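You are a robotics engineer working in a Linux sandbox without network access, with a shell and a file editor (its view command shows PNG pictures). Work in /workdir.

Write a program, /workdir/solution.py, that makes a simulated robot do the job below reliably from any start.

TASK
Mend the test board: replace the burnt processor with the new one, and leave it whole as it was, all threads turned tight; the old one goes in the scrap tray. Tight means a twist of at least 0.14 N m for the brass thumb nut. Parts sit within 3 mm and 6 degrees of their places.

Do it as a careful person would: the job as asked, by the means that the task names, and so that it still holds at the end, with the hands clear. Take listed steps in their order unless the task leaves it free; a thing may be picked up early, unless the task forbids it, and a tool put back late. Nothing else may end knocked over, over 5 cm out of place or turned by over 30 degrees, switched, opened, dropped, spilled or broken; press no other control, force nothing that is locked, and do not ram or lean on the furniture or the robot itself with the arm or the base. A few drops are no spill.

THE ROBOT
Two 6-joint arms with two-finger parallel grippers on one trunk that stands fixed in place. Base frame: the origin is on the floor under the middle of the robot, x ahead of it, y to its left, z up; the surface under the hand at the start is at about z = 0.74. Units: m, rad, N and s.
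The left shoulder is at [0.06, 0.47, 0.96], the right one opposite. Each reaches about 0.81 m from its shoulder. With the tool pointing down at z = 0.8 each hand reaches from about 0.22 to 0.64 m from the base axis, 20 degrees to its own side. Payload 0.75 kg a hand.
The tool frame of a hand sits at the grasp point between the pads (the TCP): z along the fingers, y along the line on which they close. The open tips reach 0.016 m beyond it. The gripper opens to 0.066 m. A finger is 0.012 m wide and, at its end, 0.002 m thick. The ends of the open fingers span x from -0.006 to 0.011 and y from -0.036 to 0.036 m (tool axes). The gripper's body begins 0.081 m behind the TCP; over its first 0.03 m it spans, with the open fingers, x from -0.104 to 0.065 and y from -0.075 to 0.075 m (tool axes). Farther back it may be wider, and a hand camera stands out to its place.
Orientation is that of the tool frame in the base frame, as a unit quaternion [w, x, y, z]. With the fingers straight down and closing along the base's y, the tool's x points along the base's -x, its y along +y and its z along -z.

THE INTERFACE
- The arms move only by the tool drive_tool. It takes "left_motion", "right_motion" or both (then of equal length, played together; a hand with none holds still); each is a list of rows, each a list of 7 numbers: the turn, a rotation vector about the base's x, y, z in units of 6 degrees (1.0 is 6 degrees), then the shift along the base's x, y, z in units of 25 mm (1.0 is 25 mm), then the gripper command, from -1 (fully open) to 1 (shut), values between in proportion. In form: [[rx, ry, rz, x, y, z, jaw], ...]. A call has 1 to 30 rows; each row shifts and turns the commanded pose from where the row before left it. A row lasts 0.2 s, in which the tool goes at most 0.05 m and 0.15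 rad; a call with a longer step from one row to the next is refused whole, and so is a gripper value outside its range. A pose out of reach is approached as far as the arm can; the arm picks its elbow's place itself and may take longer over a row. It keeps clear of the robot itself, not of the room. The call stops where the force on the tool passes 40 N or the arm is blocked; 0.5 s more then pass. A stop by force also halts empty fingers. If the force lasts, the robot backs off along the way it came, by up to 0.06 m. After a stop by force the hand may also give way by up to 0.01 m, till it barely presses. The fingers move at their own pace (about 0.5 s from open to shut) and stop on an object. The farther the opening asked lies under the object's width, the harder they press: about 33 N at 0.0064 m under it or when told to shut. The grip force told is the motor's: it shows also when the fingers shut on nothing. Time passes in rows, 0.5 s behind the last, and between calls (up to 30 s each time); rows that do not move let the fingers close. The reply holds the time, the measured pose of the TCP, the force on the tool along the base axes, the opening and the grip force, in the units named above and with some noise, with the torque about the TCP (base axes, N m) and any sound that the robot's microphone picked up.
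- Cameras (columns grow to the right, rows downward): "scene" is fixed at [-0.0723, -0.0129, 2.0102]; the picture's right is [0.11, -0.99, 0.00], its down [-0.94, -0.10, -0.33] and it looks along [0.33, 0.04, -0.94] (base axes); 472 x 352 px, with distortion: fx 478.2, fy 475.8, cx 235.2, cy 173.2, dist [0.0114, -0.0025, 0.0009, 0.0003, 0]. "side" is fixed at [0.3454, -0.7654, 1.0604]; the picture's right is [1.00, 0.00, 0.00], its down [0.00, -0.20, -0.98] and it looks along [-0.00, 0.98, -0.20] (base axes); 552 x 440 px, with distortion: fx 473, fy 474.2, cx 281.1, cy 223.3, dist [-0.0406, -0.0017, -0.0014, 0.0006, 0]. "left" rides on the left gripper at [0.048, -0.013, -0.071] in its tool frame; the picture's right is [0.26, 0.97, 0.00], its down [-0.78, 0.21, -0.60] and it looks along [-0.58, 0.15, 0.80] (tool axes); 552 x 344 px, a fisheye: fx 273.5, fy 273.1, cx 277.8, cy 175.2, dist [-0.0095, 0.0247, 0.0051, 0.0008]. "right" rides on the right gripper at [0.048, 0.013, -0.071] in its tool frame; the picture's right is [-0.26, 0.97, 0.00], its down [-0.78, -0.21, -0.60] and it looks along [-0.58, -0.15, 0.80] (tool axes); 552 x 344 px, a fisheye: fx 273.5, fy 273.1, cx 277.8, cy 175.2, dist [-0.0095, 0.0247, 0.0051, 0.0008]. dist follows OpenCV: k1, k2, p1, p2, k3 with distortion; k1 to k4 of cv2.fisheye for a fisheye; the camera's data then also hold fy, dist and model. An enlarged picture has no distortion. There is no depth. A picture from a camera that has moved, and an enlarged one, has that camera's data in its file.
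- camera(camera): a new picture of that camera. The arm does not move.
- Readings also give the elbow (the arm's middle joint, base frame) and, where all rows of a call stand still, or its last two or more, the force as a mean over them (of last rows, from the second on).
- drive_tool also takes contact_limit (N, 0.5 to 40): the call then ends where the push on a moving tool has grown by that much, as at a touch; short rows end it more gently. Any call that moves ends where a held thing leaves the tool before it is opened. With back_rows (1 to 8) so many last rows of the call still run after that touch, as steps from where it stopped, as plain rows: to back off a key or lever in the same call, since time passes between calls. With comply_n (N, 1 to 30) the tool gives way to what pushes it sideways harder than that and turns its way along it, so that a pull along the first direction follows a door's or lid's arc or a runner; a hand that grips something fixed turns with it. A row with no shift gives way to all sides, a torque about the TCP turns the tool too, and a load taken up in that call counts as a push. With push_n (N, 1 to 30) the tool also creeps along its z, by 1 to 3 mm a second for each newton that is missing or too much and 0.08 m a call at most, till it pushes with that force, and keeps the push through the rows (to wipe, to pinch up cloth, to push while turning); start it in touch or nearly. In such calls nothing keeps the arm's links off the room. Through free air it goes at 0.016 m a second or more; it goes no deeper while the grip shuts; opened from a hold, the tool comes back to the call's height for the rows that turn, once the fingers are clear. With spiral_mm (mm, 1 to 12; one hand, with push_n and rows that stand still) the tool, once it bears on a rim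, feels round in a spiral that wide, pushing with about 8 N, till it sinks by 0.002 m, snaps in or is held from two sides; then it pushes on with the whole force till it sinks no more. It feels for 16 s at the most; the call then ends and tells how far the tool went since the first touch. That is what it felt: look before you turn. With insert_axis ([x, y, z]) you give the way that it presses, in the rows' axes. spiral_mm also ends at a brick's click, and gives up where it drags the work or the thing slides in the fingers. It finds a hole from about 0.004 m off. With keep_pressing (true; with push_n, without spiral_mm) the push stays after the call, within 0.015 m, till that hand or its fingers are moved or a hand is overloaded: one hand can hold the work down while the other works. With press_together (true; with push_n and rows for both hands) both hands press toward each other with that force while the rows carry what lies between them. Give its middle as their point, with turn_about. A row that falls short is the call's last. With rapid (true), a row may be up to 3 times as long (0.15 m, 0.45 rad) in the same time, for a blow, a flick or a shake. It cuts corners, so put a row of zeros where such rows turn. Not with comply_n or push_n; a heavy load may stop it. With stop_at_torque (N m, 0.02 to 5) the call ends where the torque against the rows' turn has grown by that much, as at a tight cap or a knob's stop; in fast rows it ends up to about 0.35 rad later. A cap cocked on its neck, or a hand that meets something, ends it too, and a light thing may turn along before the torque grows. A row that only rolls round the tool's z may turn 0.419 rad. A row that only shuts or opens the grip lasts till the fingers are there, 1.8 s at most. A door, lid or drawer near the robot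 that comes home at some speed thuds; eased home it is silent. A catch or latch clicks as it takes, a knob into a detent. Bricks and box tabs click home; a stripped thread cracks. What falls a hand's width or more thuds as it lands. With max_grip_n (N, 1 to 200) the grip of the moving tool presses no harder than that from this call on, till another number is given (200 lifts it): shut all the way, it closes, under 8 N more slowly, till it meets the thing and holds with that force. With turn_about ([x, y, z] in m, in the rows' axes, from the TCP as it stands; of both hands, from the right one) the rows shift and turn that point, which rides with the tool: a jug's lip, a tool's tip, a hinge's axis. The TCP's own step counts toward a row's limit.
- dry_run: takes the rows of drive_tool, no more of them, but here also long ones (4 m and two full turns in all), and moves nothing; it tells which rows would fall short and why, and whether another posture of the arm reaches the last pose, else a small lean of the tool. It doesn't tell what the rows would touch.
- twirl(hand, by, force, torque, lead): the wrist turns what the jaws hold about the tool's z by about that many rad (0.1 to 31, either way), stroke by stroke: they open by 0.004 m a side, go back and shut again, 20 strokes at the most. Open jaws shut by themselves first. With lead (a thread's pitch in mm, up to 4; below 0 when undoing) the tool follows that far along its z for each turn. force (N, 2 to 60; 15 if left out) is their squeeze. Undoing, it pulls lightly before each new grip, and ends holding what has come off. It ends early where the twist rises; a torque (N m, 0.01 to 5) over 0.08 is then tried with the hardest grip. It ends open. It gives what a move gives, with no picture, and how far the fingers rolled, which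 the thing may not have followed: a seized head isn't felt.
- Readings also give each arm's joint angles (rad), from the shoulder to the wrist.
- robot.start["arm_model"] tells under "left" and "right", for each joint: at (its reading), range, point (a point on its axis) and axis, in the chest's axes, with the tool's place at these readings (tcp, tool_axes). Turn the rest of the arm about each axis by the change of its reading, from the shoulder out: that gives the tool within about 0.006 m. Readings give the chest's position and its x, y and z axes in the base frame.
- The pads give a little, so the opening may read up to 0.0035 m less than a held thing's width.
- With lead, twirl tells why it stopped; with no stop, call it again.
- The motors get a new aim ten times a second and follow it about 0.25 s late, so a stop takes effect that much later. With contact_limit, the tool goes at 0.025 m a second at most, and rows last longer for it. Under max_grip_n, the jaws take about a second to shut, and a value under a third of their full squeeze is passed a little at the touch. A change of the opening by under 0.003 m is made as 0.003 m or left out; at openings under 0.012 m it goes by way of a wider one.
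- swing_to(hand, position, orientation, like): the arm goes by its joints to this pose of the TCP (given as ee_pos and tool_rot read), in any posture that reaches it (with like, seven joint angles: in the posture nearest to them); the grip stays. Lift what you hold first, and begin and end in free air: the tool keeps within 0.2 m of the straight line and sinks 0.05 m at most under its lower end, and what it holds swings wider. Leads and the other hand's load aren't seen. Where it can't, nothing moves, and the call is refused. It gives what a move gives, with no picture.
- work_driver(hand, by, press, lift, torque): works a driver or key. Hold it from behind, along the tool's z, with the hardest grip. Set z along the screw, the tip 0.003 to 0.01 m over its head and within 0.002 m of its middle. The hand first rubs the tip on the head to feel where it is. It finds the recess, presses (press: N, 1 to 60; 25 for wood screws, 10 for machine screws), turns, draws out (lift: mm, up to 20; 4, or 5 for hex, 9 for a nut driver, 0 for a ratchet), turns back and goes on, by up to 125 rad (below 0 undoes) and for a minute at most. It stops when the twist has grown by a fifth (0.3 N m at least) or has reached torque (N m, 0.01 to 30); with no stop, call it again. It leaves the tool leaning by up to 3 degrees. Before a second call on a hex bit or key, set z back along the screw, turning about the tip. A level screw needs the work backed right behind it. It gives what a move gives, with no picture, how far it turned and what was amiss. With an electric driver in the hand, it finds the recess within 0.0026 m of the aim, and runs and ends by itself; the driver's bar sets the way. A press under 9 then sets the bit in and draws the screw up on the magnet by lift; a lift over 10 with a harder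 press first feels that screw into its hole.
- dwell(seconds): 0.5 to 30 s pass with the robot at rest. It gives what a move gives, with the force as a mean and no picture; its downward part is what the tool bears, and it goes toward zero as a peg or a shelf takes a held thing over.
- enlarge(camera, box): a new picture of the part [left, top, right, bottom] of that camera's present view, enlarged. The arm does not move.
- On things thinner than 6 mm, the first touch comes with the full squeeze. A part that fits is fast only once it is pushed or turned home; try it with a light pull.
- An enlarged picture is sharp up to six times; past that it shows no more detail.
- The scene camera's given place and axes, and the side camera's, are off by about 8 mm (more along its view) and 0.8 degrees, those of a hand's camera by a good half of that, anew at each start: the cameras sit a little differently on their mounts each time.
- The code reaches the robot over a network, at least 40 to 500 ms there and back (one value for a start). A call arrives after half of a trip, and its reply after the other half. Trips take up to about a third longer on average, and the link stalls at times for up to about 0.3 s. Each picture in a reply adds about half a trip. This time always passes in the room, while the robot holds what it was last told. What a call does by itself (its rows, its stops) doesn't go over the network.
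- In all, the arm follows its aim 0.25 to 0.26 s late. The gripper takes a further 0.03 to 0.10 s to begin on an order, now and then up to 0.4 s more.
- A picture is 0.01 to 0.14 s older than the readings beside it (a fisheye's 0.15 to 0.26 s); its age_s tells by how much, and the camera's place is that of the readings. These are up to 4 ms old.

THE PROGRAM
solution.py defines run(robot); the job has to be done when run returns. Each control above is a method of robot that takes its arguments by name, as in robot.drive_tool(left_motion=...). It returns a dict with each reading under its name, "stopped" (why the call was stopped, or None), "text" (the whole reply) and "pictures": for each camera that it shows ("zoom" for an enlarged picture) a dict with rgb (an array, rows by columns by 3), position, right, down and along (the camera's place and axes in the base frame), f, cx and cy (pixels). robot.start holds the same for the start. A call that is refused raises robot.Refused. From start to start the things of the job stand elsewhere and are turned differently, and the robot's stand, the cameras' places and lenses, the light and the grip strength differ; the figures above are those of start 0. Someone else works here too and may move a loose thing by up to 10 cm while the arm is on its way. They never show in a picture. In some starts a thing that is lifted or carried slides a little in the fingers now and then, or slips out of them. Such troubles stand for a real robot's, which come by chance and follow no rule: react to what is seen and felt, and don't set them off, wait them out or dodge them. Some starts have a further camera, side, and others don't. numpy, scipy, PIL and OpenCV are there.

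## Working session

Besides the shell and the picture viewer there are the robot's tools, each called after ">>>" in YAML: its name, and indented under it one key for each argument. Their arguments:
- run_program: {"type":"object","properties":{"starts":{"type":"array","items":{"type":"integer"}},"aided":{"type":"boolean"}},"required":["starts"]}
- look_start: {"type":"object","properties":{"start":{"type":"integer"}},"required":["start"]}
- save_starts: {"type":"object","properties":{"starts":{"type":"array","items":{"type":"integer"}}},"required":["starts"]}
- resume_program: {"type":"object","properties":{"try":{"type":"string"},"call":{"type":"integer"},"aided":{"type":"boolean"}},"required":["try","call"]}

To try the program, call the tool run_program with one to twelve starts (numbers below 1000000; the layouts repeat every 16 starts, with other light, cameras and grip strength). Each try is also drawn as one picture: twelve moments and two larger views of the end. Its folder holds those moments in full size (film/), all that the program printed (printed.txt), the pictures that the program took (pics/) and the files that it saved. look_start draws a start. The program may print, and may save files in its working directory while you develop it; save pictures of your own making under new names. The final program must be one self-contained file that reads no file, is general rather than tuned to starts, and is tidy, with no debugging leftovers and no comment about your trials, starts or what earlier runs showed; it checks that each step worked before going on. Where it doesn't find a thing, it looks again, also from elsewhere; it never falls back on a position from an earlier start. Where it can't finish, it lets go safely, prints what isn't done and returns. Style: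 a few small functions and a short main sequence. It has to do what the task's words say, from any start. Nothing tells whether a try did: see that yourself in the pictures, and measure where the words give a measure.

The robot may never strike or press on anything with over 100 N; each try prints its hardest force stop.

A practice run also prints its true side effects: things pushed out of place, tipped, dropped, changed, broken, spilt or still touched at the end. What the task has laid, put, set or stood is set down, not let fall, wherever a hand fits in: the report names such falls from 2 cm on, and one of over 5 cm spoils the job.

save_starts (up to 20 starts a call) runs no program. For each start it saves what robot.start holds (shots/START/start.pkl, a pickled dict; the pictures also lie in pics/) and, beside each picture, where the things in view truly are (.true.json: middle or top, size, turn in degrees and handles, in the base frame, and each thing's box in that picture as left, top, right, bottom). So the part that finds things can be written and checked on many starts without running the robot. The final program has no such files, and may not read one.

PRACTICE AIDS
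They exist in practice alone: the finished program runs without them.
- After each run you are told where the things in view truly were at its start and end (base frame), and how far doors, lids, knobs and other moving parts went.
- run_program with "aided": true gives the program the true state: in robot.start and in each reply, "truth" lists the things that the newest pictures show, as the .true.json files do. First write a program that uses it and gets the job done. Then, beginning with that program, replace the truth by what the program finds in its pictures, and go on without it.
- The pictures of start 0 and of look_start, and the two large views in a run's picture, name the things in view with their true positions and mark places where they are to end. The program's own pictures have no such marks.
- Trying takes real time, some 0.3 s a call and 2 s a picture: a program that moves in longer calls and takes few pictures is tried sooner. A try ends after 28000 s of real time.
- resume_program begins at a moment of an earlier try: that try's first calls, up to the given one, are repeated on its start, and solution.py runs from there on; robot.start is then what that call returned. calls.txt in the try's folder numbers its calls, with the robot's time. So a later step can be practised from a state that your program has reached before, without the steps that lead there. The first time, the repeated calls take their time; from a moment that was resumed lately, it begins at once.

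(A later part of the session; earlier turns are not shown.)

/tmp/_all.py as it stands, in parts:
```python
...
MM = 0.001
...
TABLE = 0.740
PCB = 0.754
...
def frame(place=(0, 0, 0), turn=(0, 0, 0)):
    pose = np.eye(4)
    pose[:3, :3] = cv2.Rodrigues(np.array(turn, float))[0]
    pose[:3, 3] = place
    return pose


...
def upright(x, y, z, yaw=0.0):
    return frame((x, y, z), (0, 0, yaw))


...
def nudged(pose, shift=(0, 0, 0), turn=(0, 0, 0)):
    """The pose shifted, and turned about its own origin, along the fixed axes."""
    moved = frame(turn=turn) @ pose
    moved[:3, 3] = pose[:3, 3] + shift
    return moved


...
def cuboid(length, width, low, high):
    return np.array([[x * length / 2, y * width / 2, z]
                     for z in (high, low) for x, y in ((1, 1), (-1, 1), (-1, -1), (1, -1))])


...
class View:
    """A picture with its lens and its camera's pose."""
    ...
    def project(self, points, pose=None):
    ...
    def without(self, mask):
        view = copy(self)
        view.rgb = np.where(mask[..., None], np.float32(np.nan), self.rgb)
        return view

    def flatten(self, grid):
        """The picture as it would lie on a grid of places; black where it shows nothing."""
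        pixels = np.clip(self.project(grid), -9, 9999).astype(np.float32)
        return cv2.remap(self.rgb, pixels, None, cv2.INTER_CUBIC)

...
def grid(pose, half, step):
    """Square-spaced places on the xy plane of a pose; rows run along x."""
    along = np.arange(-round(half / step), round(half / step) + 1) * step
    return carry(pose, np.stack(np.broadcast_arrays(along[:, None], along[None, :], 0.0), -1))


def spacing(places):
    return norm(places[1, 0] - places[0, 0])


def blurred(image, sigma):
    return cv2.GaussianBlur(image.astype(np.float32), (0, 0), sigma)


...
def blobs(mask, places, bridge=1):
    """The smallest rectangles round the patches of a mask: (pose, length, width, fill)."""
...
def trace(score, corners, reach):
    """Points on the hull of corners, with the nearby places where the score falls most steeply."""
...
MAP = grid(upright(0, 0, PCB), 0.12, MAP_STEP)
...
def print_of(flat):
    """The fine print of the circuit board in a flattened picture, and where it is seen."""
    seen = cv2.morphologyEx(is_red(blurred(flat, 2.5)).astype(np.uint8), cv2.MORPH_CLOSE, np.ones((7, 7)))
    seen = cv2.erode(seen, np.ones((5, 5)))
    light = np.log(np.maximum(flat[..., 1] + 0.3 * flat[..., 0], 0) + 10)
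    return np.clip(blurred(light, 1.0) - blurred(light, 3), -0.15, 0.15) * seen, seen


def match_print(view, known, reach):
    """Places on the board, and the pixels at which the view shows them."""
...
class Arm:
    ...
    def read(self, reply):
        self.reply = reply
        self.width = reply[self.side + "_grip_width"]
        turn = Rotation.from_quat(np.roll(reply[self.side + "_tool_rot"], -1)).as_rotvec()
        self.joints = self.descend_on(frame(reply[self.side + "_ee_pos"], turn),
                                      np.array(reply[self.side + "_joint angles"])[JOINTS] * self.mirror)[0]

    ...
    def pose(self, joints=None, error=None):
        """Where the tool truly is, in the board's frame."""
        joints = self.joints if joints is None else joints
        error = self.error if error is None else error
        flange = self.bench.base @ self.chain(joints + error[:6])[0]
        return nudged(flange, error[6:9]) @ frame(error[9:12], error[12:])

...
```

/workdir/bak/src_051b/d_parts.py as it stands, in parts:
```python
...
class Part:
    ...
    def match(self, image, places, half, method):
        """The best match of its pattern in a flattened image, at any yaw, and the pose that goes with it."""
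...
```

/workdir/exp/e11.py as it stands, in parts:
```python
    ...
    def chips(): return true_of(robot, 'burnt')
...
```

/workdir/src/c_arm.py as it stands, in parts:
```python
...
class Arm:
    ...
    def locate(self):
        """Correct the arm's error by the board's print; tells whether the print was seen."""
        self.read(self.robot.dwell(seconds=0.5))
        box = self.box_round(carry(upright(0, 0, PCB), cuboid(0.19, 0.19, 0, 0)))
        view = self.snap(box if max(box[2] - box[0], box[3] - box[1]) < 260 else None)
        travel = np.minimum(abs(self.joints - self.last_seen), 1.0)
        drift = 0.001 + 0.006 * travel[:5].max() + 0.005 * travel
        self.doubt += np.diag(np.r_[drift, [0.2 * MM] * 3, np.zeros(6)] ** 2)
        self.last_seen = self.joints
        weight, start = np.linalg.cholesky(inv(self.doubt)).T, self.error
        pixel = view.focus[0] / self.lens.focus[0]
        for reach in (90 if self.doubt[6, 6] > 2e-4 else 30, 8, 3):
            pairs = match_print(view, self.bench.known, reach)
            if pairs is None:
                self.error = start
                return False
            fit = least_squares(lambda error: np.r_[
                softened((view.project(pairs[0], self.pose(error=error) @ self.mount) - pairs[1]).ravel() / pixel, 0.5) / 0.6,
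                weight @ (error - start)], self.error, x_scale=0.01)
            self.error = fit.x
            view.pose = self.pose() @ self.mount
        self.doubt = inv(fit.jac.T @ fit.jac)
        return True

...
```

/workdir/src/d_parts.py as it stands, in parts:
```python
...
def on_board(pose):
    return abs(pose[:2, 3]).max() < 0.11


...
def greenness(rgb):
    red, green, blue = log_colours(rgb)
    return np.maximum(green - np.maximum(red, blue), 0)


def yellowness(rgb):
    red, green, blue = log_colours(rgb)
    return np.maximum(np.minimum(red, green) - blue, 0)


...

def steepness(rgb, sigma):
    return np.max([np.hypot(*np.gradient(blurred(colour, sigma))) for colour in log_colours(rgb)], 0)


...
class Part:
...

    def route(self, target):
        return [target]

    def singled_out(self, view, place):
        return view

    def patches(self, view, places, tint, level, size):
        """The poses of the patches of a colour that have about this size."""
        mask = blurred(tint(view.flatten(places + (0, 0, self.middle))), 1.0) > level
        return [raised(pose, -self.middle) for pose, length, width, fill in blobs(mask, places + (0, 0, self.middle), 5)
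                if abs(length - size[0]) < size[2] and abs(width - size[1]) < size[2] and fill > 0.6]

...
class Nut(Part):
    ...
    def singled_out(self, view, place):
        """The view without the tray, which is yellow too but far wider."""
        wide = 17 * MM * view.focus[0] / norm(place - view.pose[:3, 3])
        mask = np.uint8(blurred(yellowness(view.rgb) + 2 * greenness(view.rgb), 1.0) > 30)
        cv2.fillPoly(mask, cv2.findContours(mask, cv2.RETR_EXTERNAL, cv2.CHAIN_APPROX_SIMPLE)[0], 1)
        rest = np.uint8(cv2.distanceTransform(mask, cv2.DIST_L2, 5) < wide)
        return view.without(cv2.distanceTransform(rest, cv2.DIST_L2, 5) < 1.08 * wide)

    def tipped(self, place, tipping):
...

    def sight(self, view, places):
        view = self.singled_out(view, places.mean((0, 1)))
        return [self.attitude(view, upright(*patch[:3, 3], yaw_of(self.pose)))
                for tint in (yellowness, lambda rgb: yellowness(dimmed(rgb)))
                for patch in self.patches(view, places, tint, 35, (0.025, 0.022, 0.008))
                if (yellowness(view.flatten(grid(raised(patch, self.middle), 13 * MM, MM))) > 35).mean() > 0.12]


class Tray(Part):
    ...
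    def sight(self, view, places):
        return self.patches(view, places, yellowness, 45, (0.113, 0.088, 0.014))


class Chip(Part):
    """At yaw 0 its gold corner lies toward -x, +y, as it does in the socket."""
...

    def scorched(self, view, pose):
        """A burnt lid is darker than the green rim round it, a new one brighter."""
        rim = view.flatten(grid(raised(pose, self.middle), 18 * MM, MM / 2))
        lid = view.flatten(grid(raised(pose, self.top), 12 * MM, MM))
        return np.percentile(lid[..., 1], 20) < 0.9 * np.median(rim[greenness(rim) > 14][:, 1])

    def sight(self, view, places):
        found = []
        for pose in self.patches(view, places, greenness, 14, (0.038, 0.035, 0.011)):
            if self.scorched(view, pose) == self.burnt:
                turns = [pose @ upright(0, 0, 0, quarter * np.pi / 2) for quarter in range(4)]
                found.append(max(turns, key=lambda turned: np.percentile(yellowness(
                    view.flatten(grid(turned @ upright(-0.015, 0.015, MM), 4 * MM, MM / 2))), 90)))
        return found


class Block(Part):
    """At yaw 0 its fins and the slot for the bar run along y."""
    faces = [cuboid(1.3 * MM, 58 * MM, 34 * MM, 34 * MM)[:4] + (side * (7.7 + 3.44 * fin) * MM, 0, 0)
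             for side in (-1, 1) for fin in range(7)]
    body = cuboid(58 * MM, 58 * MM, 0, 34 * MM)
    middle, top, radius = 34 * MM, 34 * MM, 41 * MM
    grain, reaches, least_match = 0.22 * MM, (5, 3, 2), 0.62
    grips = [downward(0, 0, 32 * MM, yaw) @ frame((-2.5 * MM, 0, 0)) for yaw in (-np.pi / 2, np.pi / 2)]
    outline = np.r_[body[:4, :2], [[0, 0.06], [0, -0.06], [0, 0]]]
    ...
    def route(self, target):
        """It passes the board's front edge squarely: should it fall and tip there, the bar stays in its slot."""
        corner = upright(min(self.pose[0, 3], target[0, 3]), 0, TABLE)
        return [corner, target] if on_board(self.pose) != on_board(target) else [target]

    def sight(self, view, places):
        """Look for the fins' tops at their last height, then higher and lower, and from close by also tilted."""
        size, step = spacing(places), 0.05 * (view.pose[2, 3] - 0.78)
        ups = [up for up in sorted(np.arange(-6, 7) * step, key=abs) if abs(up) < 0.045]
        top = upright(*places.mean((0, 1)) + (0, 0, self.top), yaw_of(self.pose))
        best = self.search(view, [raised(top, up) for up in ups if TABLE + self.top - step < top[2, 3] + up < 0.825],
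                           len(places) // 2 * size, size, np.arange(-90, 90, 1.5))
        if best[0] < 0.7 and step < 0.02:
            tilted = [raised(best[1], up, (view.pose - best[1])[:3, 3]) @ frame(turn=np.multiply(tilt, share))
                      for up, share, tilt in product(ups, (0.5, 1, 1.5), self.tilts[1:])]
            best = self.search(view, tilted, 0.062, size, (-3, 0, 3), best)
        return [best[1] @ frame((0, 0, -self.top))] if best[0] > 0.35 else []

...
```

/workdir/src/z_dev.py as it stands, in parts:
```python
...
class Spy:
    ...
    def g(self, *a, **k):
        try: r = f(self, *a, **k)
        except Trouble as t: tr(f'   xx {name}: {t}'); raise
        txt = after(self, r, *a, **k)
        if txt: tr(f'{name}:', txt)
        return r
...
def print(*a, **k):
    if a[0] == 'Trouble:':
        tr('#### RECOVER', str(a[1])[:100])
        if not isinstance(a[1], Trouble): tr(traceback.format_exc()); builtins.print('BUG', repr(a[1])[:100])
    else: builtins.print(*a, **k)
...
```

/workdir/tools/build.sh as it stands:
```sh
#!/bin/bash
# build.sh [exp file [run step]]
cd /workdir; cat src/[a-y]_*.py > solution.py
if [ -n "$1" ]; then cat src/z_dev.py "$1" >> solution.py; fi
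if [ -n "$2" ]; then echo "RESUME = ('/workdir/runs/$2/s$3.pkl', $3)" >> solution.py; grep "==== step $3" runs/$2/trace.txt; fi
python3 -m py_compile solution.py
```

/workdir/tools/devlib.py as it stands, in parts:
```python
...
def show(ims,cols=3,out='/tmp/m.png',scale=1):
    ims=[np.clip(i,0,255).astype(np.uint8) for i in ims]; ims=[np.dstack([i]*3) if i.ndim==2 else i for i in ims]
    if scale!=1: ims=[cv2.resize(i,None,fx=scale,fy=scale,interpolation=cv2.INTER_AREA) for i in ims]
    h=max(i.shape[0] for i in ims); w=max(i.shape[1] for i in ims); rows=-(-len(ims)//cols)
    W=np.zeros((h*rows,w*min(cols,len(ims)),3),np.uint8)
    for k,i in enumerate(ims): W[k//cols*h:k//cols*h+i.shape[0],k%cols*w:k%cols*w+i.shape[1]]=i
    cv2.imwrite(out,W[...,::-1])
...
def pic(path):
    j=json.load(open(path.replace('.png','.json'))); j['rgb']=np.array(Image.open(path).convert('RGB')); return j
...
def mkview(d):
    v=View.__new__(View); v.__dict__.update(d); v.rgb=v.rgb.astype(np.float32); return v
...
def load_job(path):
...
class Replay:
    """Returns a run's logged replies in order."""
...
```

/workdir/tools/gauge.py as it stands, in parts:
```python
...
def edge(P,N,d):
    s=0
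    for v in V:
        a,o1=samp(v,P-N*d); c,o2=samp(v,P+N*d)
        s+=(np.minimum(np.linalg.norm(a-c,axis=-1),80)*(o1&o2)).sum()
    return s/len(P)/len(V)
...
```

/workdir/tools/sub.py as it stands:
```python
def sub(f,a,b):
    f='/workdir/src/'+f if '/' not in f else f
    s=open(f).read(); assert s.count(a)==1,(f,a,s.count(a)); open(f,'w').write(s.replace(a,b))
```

View /tmp/m.png

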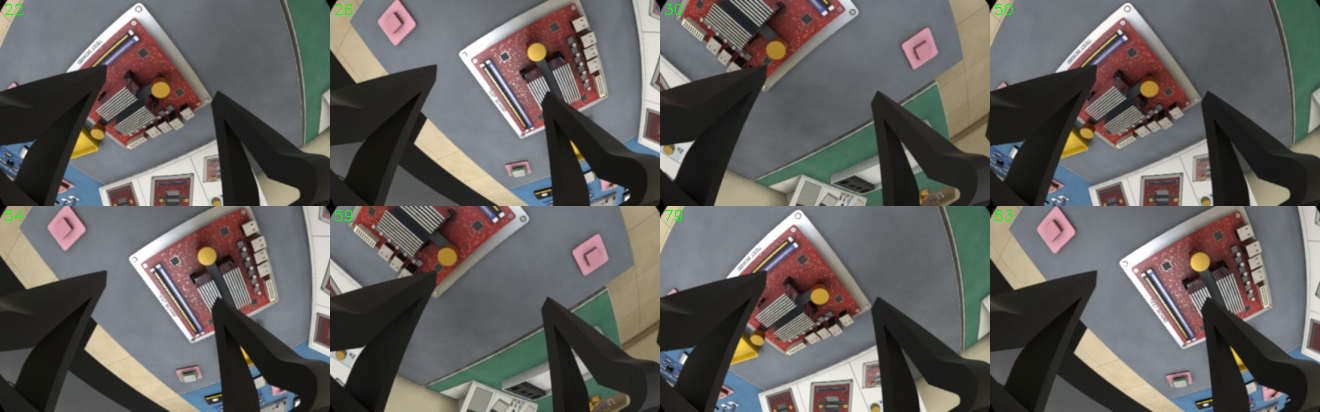

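```bash
cd /workdir && cat > /tmp/l70.py <<'E'
exec(open('/workdir/tools/devlib.py').read())
run='052_start70'; job=load_job(f'runs/{run}/s1.pkl'); r=Replay(run,0); h=job.hands[0]; good=h.error.copy()
print(job.bench.base[:3,3], h.gain, job.bench.gain)
ims=[]
for n in (22,26,30,79,83):
    h.read(r.by[n-1][3]); v=View(pic(r.files[n])); out=[]
    for name,err in (('zero',np.zeros(15)),('good',good)):
        v.pose=h.pose(error=err)@h.mount
        fine,seen=print_of(v.flatten(MAP))
        if name=='good' and n in (22,26): ims+=[v.flatten(MAP)[80:520,80:520],fine[80:520,80:520]*800+128]
        for reach in (90,30,8):
            p=match_print(v,job.bench.known,reach); out.append((name,reach,0 if p is None else len(p[0])))
    a,b=(h.pose(error=e)@h.mount for e in (np.zeros(15),good)); v.pose=b; px=v.project([0,0,PCB]); v.pose=a
    d=least_squares(lambda x: v.project([x[0],x[1],PCB])-px,[0,0]).x
    print(n,r.by[n][1],d/MM,seen.sum()*.16/100,[o[2] for o in out])
ims.append(job.bench.known[80:520,80:520]*800+128)
show([ims[0],ims[1],ims[4]],3)
E
python3 /tmp/l70.py
```

```text
[-0.46  0.03  0.  ] [1.   1.   0.98] [1.05 1.   0.94]
22 camera [  0.86 -30.06] 125.4912 [54, 0, 0, 52, 80, 80]
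26 camera [ -1.89 -29.17] 127.7104 [32, 0, 0, 34, 70, 74]
30 camera [  2.21 -27.84] 75.3104 [55, 0, 0, 50, 83, 84]
79 camera [  0.98 -30.19] 125.3088 [51, 0, 0, 55, 82, 80]
83 camera [ -1.67 -28.72] 126.2032 [34, 0, 0, 33, 81, 81]
```

View /tmp/m.png

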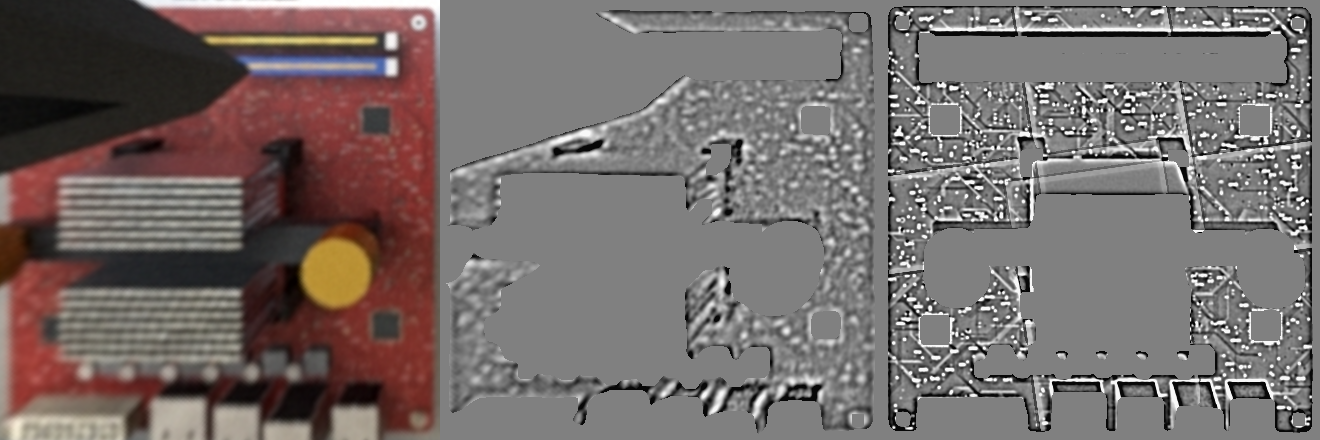

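```bash
cd /workdir && cat > /tmp/e7.py <<'E'
exec(open('/workdir/tools/sub.py').read())
sub('c_arm.py','(90 if self.doubt','(150 if self.doubt')
sub('d_parts.py','''        size, step = spacing(places), 0.05 * (view.pose[2, 3] - 0.78)
        ups = [up for up in sorted(np.arange(-6, 7) * step, key=abs) if abs(up) < 0.045]
''','''        size, step = spacing(places), 0.05 * (view.pose[2, 3] - 0.78)
        ups = sorted(np.arange(-6, 7) * step, key=abs) if step < 0.02 else [0]
''')
E
python3 /tmp/e7.py; awk '$1>=770 && $1<=830 || $1>=1080 && $1<=1250' runs/054_start86/trace.txt | grep -v "set_aside\|find\|check_hold" | cut -c1-200 | grep -A9 slide | head -44
```

```text
 794 slide: 1.5 at [-157.4   32.    28.1] y0.3 t0.3 T:(-157,34,28 y0 t0)
 796 fit: finned block [-157.4   31.8   26.1] y0.3 t0.1 d[ 0.1  0.  -0. ] m0.97 of 1 T:(-157,32,26 y0 t0)
 803 fit: finned block [-2.2 -3.6 49.9] y-0.0 t1.9 d[ 0.  0. -0.] m0.96 of 1 T:(-2,-4,49 y0 t2)
 807 fit: finned block [-1.  -4.  44.4] y0.0 t1.5 d[ 0.  0. -0.] m0.95 of 1 T:(-1,-4,43 y0 t1)
 815 sink: -1.4,-1.5,6.2 -1.4,-1.2,1.3 -0.7,-0.6,-1.7 F1.0
 815 lower: r [-1.4 -0.5 66.6] y90.0 t178.3 F[-11.2 -13.3   1. ] w57.3 g32.7 off [-0.7 -0.6 -1.7]
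 821 sink: -0.5,-2.3,10.3 -1.3,-0.9,9.1 -1.0,-0.4,5.8 -0.8,-0.3,5.5 -0.8,-0.3,5.5 -0.7,-0.3,5.5 F8.6
 821 lower: r [-1.5  1.3 56.8] y90.1 t178.0 F[-3.3 -3.6  8.6] w57.3 g32.9 off [-0.7 -0.3 -0.5]
 827 fit: finned block [-0.6 -0.2 23.2] y-0.1 t0.5 d[-0.6 -0.2  0.2] m0.97 of 1 T:(0,0,23 y0 t0)
 828 fit: clamp bar [-0.7  1.2 41.7] y-0.3 t0.8 d[-0.7  1.2 12.7] m0.78 of 1 T:(-1,-2,44 y0 t0)
--
1106 slide: 1.5 at [-160.6   33.2   30.9] y-0.2 t0.1 T:(-160,35,31 y0 t0)
1108 fit: finned block [-160.3   33.3   25.9] y-0.2 t0.1 d[0. 0. 0.] m0.95 of 1 T:(-160,34,27 y0 t0)
1115 fit: finned block [-0.8 -3.8 46. ] y0.2 t1.2 d[-0.  0. -0.] m0.93 of 1 T:(-1,-4,45 y0 t1)
1119 fit: finned block [-0.7 -1.4 45.7] y-0.1 t1.7 d[0. 0. 0.] m0.95 of 1 T:(0,-2,45 y0 t1)
1126 sink: -0.8,-1.7,8.2 -1.6,-2.7,2.1 -0.1,-0.1,0.3 F0.9
1126 lower: r [-0.7 -0.4 64.7] y90.0 t178.0 F[-6.  -7.5  0.9] w57.3 g33.5 off [-0.1 -0.1  0.3]
1132 sink: -1.2,-2.6,11.0 -1.2,-0.7,7.7 -0.7,-0.4,7.3 -0.8,-0.6,5.9 -0.7,-0.5,6.0 -0.7,-0.5,6.0 F9.0
1132 lower: r [-1.4  0.8 53.5] y90.2 t177.8 F[-6.6 -6.   9. ] w57.3 g32.9 off [-0.7 -0.5 -0. ]
1138 fit: finned block [-0.4 -0.  23.2] y-0.3 t0.5 d[-0.4 -0.   0.2] m0.98 of 1 T:(0,0,23 y0 t0)
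1139 fit: clamp bar [-0.3  1.7 41.2] y-0.4 t0.8 d[-0.3  1.7 12.2] m0.78 of 1 T:(-1,-2,44 y0 t0)
--
1183 slide: -1.5 at [-0.9 -0.5 54.5] y-0.3 t0.1 T:(1,-1,57 y0 t0)
1185 fit: finned block [-0.9 -0.4 48.4] y-0.1 t0.2 d[-0.1  0.   0. ] m0.93 of 1 T:(0,0,49 y0 t0)
1190 fit: finned block [-2.7 -1.5 47.1] y-0.0 t0.1 d[ 0. -0.  0.] m0.93 of 1 T:(-2,-1,47 y0 t0)
1194 fit: finned block [-1.4  0.  42.8] y-0.0 t0.1 d[ 0.  0. -0.] m0.93 of 1 T:(-1,0,42 y0 t0)
1200 sink: -1.0,-1.2,8.3 -1.3,-1.7,3.6 -0.1,-0.2,0.6 F0.0
1200 lower: r [-0.6  3.2 66.5] y90.2 t177.8 F[5.2 4.3 0. ] w57.4 g33.5 off [-0.1 -0.2  0.6]
1207 sink: -1.4,0.1,10.1 -1.0,-0.1,9.1 -0.5,0.3,6.5 -0.1,0.7,6.5 -0.3,0.4,6.6 -0.4,0.3,6.4 -0.4,0.2,6.5 F10.1
1207 lower: r [-0.7  2.3 55.1] y90.2 t177.9 F[11.5 11.4 10.1] w57.4 g32.7 off [-0.4  0.2  0.5]
1213 fit: finned block [-0.3  0.1 23.2] y-0.1 t0.5 d[-0.3  0.1  0.2] m0.99 of 1 T:(0,0,23 y0 t0)
1214 fit: clamp bar [ 0.1  1.9 40.5] y-0.2 t0.0 d[ 0.1  1.9 11.5] m0.79 of 1 T:(0,-2,44 y0 t0)
--
1250 slide: -1.2 at [-1.3 -1.  55.7] y-0.1 t0.4 T:(-1,-3,56 y0 t0)
```

```bash
cd /workdir && cat > /tmp/e8.py <<'E'
exec(open('/workdir/tools/sub.py').read())
sub('d_parts.py','''    def route(self, target):
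        return [target]
''','''    def route(self, target):
        """To and from the board it goes round a corner: not over the tray, and squarely over the board's edge."""
        near, far = sorted((self.pose[:2, 3], target[:2, 3]), key=norm)
        corner = nudged(target, np.r_[(min(near[0], far[0]), near[1]) - target[:2, 3], 0])
        return [corner, target] if on_board(self.pose) != on_board(target) else [target]
''')
s=open('/workdir/src/d_parts.py').read()
a=s.index('    def route(self, target):\n        """It passes'); b=s.index('    def sight(self, view, places):\n        """Look for the fins')
open('/workdir/src/d_parts.py','w').write(s[:a]+s[b:])
sub('d_parts.py','''    def scorched(self, view, pose):''','''    def route(self, target):
        return [target]

    def scorched(self, view, pose):''')
sub('d_parts.py','''        """The view without the tray, which is yellow too but far wider."""
        wide = 17 * MM * view.focus[0] / norm(place - view.pose[:3, 3])
        mask = np.uint8(blurred(yellowness(view.rgb) + 2 * greenness(view.rgb), 1.0) > 30)
        cv2.fillPoly(mask, cv2.findContours(mask, cv2.RETR_EXTERNAL, cv2.CHAIN_APPROX_SIMPLE)[0], 1)
        rest = np.uint8(cv2.distanceTransform(mask, cv2.DIST_L2, 5) < wide)
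        return view.without(cv2.distanceTransform(rest, cv2.DIST_L2, 5) < 1.08 * wide)
''','''        return view.without(wide_yellow(view, place))
''')
sub('d_parts.py','''def steepness(rgb, sigma):''','''def wide_yellow(view, place):
    """The pixels of the tray, which is as yellow as the nuts but far wider."""
    wide = 17 * MM * view.focus[0] / norm(place - view.pose[:3, 3])
    mask = np.uint8(blurred(yellowness(view.rgb) + 2 * greenness(view.rgb), 1.0) > 30)
    cv2.fillPoly(mask, cv2.findContours(mask, cv2.RETR_EXTERNAL, cv2.CHAIN_APPROX_SIMPLE)[0], 1)
    rest = np.uint8(cv2.distanceTransform(mask, cv2.DIST_L2, 5) < wide)
    return cv2.distanceTransform(rest, cv2.DIST_L2, 5) < 1.08 * wide


def steepness(rgb, sigma):''')
sub('d_parts.py','''        return self.patches(view, places, yellowness, 45, (0.113, 0.088, 0.014))''','''        view = view.without(~wide_yellow(view, places.mean((0, 1))))
        return self.patches(view, places, yellowness, 45, (0.109, 0.084, 0.016))''')
E
python3 /tmp/e8.py
cat > /tmp/chipdata.py <<'E'
exec(open('/workdir/tools/devlib.py').read())
D=[]; NAMES=('new processor','burnt processor','scrap tray')
for run in sorted(glob.glob('runs/04[4-9]_start*')+glob.glob('runs/05[01]_start*')):
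    if not os.path.exists(run+'/s1.pkl'): continue
    name=run[5:]; job=load_job(f'{run}/s1.pkl'); r=Replay(name,0)
    class U(pickle.Unpickler):
        def persistent_load(s,i): return None
    O=np.array(U(open(f'{run}/s1.pkl','rb')).load()['origin']); O[2]=0; done=set()
    for n in [n for n in r.files if r.by[n][1]=='enlarge' and r.by[n][2]['camera']=='scene' and n>8]:
        v=None
        for t in r.by[n][3].get('truth',[]):
            if t['name'] in NAMES and 'centre' in t:
                c=np.array(t['centre'])-O; key=(t['name'],*np.round(c[:2]*200),)
                if key in done: continue
                if v is None: v=View(pic(r.files[n]),job.bench.gain); v.pose=job.bench.shift@v.pose
                px=v.project(c+cuboid(.06,.06,0,0)*(2.4 if 'tray' in t['name'] else 1))
                if v.focus[0]<700 or (px<0).any() or (px>v.rgb.shape[1::-1]).any() or (norm(c[:2])<.01 and n<330): continue
                done.add(key); D.append(dict(run=name,n=n,name=t['name'],c=c,t=t,view={**v.__dict__,'rgb':v.rgb.clip(0,255).astype(np.uint8)}))
pickle.dump(D,open('/tmp/chips.pkl','wb')); print(Counter(d['name'] for d in D))
E
python3 /tmp/chipdata.py; cat > /tmp/ct.py <<'E'
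exec(open('/workdir/tools/devlib.py').read())
bad=[];E=[]
for d in pickle.load(open('/tmp/chips.pkl','rb')):
    v=mkview(d['view']); c=d['c']; P=grid(upright(*c[:2],TABLE),.14,.5*MM)
    p=Tray('t',None) if 'tray' in d['name'] else Chip('c',None,'burnt' in d['name'])
    seen=[s for s in p.sight(v,P) if norm(s[:2,3]-c[:2])<.015]
    if not seen: bad.append(d); print(d['run'],d['n'],d['name'],c,d['t']['tilt'])
    elif 'tray' in d['name']: E.append(seen[0][:2,3]-c[:2])
print(abs(np.array(E)).max(0)/MM)
if bad: show([mkview(d['view']).flatten(grid(upright(*d['c']),.04,.4*MM))[::-1,::-1] for d in bad[:18]],6)
E
python3 /tmp/ct.py
```

```text
Counter({'burnt processor': 96, 'new processor': 83, 'scrap tray': 1})
044_start10 780 new processor [0.   0.   0.76] 0
044_start2 584 new processor [0.   0.   0.76] 0
044_start4 604 new processor [0.   0.   0.76] 0
045_start4 644 new processor [0.   0.   0.76] 0
045_start6 608 new processor [0.   0.   0.76] 0
046_start10 755 new processor [0.   0.   0.76] 0
046_start3 561 new processor [0.   0.   0.76] 0
050_start10 624 new processor [0.   0.   0.76] 0
050_start38 608 new processor [0.   0.   0.76] 0
050_start7 457 new processor [-0.11 -0.07  0.74] 7
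050_start7 793 new processor [0.   0.   0.76] 0
051_start49 597 new processor [0.   0.   0.76] 0
051_start50 704 new processor [0.   0.   0.76] 0
[0.39 0.75]
```

View /tmp/m.png

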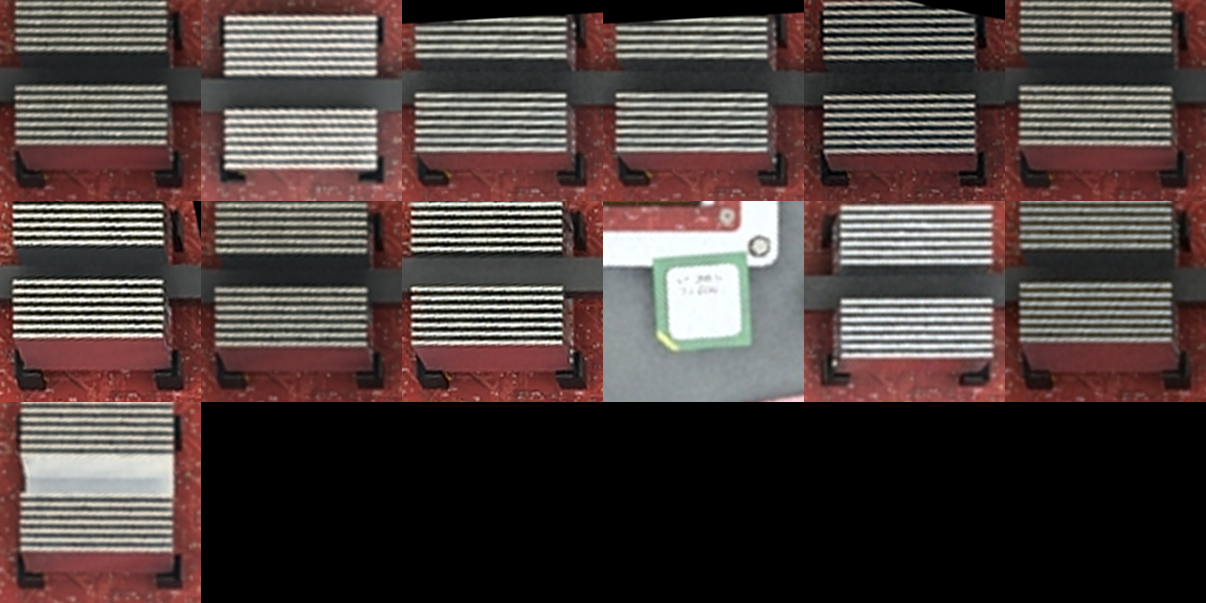

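```bash
cd /workdir && cat > /tmp/e9.py <<'E'
exec(open('/workdir/tools/sub.py').read())
sub('d_parts.py','''        return np.percentile(lid[..., 1], 20) < 0.9 * np.median(rim[greenness(rim) > 14][:, 1])''','''        green = rim[greenness(rim) >= np.percentile(greenness(rim), 75)]
        return np.percentile(lid[..., 1], 20) < 0.9 * np.median(green[:, 1])''')
sub('d_parts.py','''        for pose in self.patches(view, places, greenness, 14, (0.038, 0.035, 0.011)):''','''        size = (0.038, 0.035, 0.011)
        for pose in self.patches(view, places, greenness, 14, size) or self.patches(view, places, greenness, 8, size):''')
E
python3 /tmp/e9.py; sed -i "s/(2.4 if 'tray' in t\['name'\] else 1))/((1.5,2,1) if 'tray' in t['name'] else 1))/; s/if t\['name'\] in NAMES and 'centre' in t:/if t['name'] in NAMES and 'centre' in t and not ('new' in t['name'] and norm(np.array(t['centre'][:2])-O[:2])<.01):/; s/v.focus\[0\]<700 or/v.focus[0]<500 or/" /tmp/chipdata.py; python3 /tmp/chipdata.py; cat >> /tmp/ct.py <<'E'
F=0
for d in pickle.load(open('/tmp/chips.pkl','rb')):
    if 'proc' in d['name']:
        v=mkview(d['view']); c=d['c']; P=grid(upright(*c[:2],TABLE),.14,.5*MM)
        wrong=[s for s in Chip('c',None,'burnt' not in d['name']).sight(v,P) if norm(s[:2,3]-c[:2])<.015]
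        if wrong: print('WRONG KIND',d['run'],d['n'],d['name'])
E
python3 /tmp/ct.py
```

```text
Counter({'burnt processor': 96, 'new processor': 54, 'scrap tray': 1})
050_start7 457 new processor [-0.11 -0.07  0.74] 7
[0.39 0.75]
```

```bash
cd /workdir && cat > /tmp/c7.py <<'E'
exec(open('/workdir/tools/devlib.py').read())
D=pickle.load(open('/tmp/chips.pkl','rb'))
d=[d for d in D if d['run']=='050_start7' and d['n']==457][0]
v=mkview(d['view']); P=grid(upright(*d['c'][:2],TABLE+.0016),.14,.5*MM); f=v.flatten(P); g=blurred(greenness(f),1)
print(g[280,235:255].round()); 
for lv in (14,8,5): print(lv,[(p[:2,3].round(3),round(l,3),round(w,3),round(fl,2)) for p,l,w,fl in blobs(g>lv,P,5) if l>.02])
c=Chip('c',None,False); print(c.scorched(v,upright(*d['c'][:2],TABLE,0)))
r=Replay('050_start7',0); print([t for t in r.by[12][3]['truth'] if 'tray' in t['name']][:1])
E
python3 /tmp/c7.py | cut -c1-400
```

```text
[ 0.  0.  0.  1.  2.  4.  6.  8.  9. 10. 11. 11. 10.  9.  6.  3.  1.  0.  0.  0.]
14 [(array([ 0.  , -0.18]), np.float64(0.037), np.float64(0.037), np.float64(0.95)), (array([-0.11, -0.06]), np.float64(0.031), np.float64(0.011), np.float64(0.7))]
8 [(array([ 0.  , -0.18]), np.float64(0.038), np.float64(0.038), np.float64(0.95)), (array([-0.11, -0.07]), np.float64(0.041), np.float64(0.038), np.float64(0.94))]
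5 [(array([ 0.  , -0.18]), np.float64(0.039), np.float64(0.038), np.float64(0.95)), (array([-0.11, -0.07]), np.float64(0.042), np.float64(0.04), np.float64(0.96))]
False
[]
```

```bash
cd /workdir && cat > /tmp/e10.py <<'E'
exec(open('/workdir/tools/sub.py').read())
s=open('/workdir/src/d_parts.py').read()
a=s.index('    def sight(self, view, places):\n        found = []'); b=s.index('class Block(Part)')
s=s[:a]+'''    def keyed(self, view, pose):
        """The pose turned by the quarters that put the gold corner where it is seen."""
        def gold(turned):
            return np.percentile(yellowness(view.flatten(grid(turned @ frame((-0.015, 0.015, MM)), 4 * MM, MM / 2))), 90)

        return max((pose @ upright(0, 0, 0, quarter * np.pi / 2) for quarter in range(4)), key=gold)

    def sight(self, view, places):
        for level in (14, 8):
            found = [self.keyed(view, pose) for pose in self.patches(view, places, greenness, level, (0.038, 0.035, 0.011))
                     if self.scorched(view, pose) == self.burnt]
            if found:
                break
        return found


'''+s[b:]
open('/workdir/src/d_parts.py','w').write(s)
E
python3 /tmp/e10.py; python3 /tmp/ct.py; cat > /tmp/tt.py <<'E'
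exec(open('/workdir/tools/devlib.py').read())
import re
E=[]
for run in sorted(glob.glob('runs/04[4-9]_start*')+glob.glob('runs/05[012]_start*')):
    if not os.path.exists(run+'/s1.pkl'): continue
    job=load_job(f'{run}/s1.pkl'); r=Replay(run[5:],0); k=0
    for l in open(run+'/trace.txt'):
        m=re.match(r' *(\d+) find: scrap tray \[ *(\S+) +(\S+) ',l)
        if m and int(m[1]) in r.files and r.by[int(m[1])][2]['camera']=='scene':
            k+=1
            if k not in (1,3): continue
            v=View(pic(r.files[int(m[1])]),job.bench.gain); v.pose=job.bench.shift@v.pose; c=np.array([float(m[2]),float(m[3])])*MM
            s=job.tray.sight(v,grid(upright(*c,TABLE),.14,.5*MM))
            if len(s)!=1: print(run,m[1],len(s))
            else: E.append((s[0][:2,3]-c)/MM)
print(len(E),abs(np.array(E)).max(0))
E
python3 /tmp/tt.py
```

```text
[0.39 0.75]
82 [0.5 0.5]
```

```bash
cd /workdir && tools/build.sh exp/drops.py
```

```text
(no output)
```

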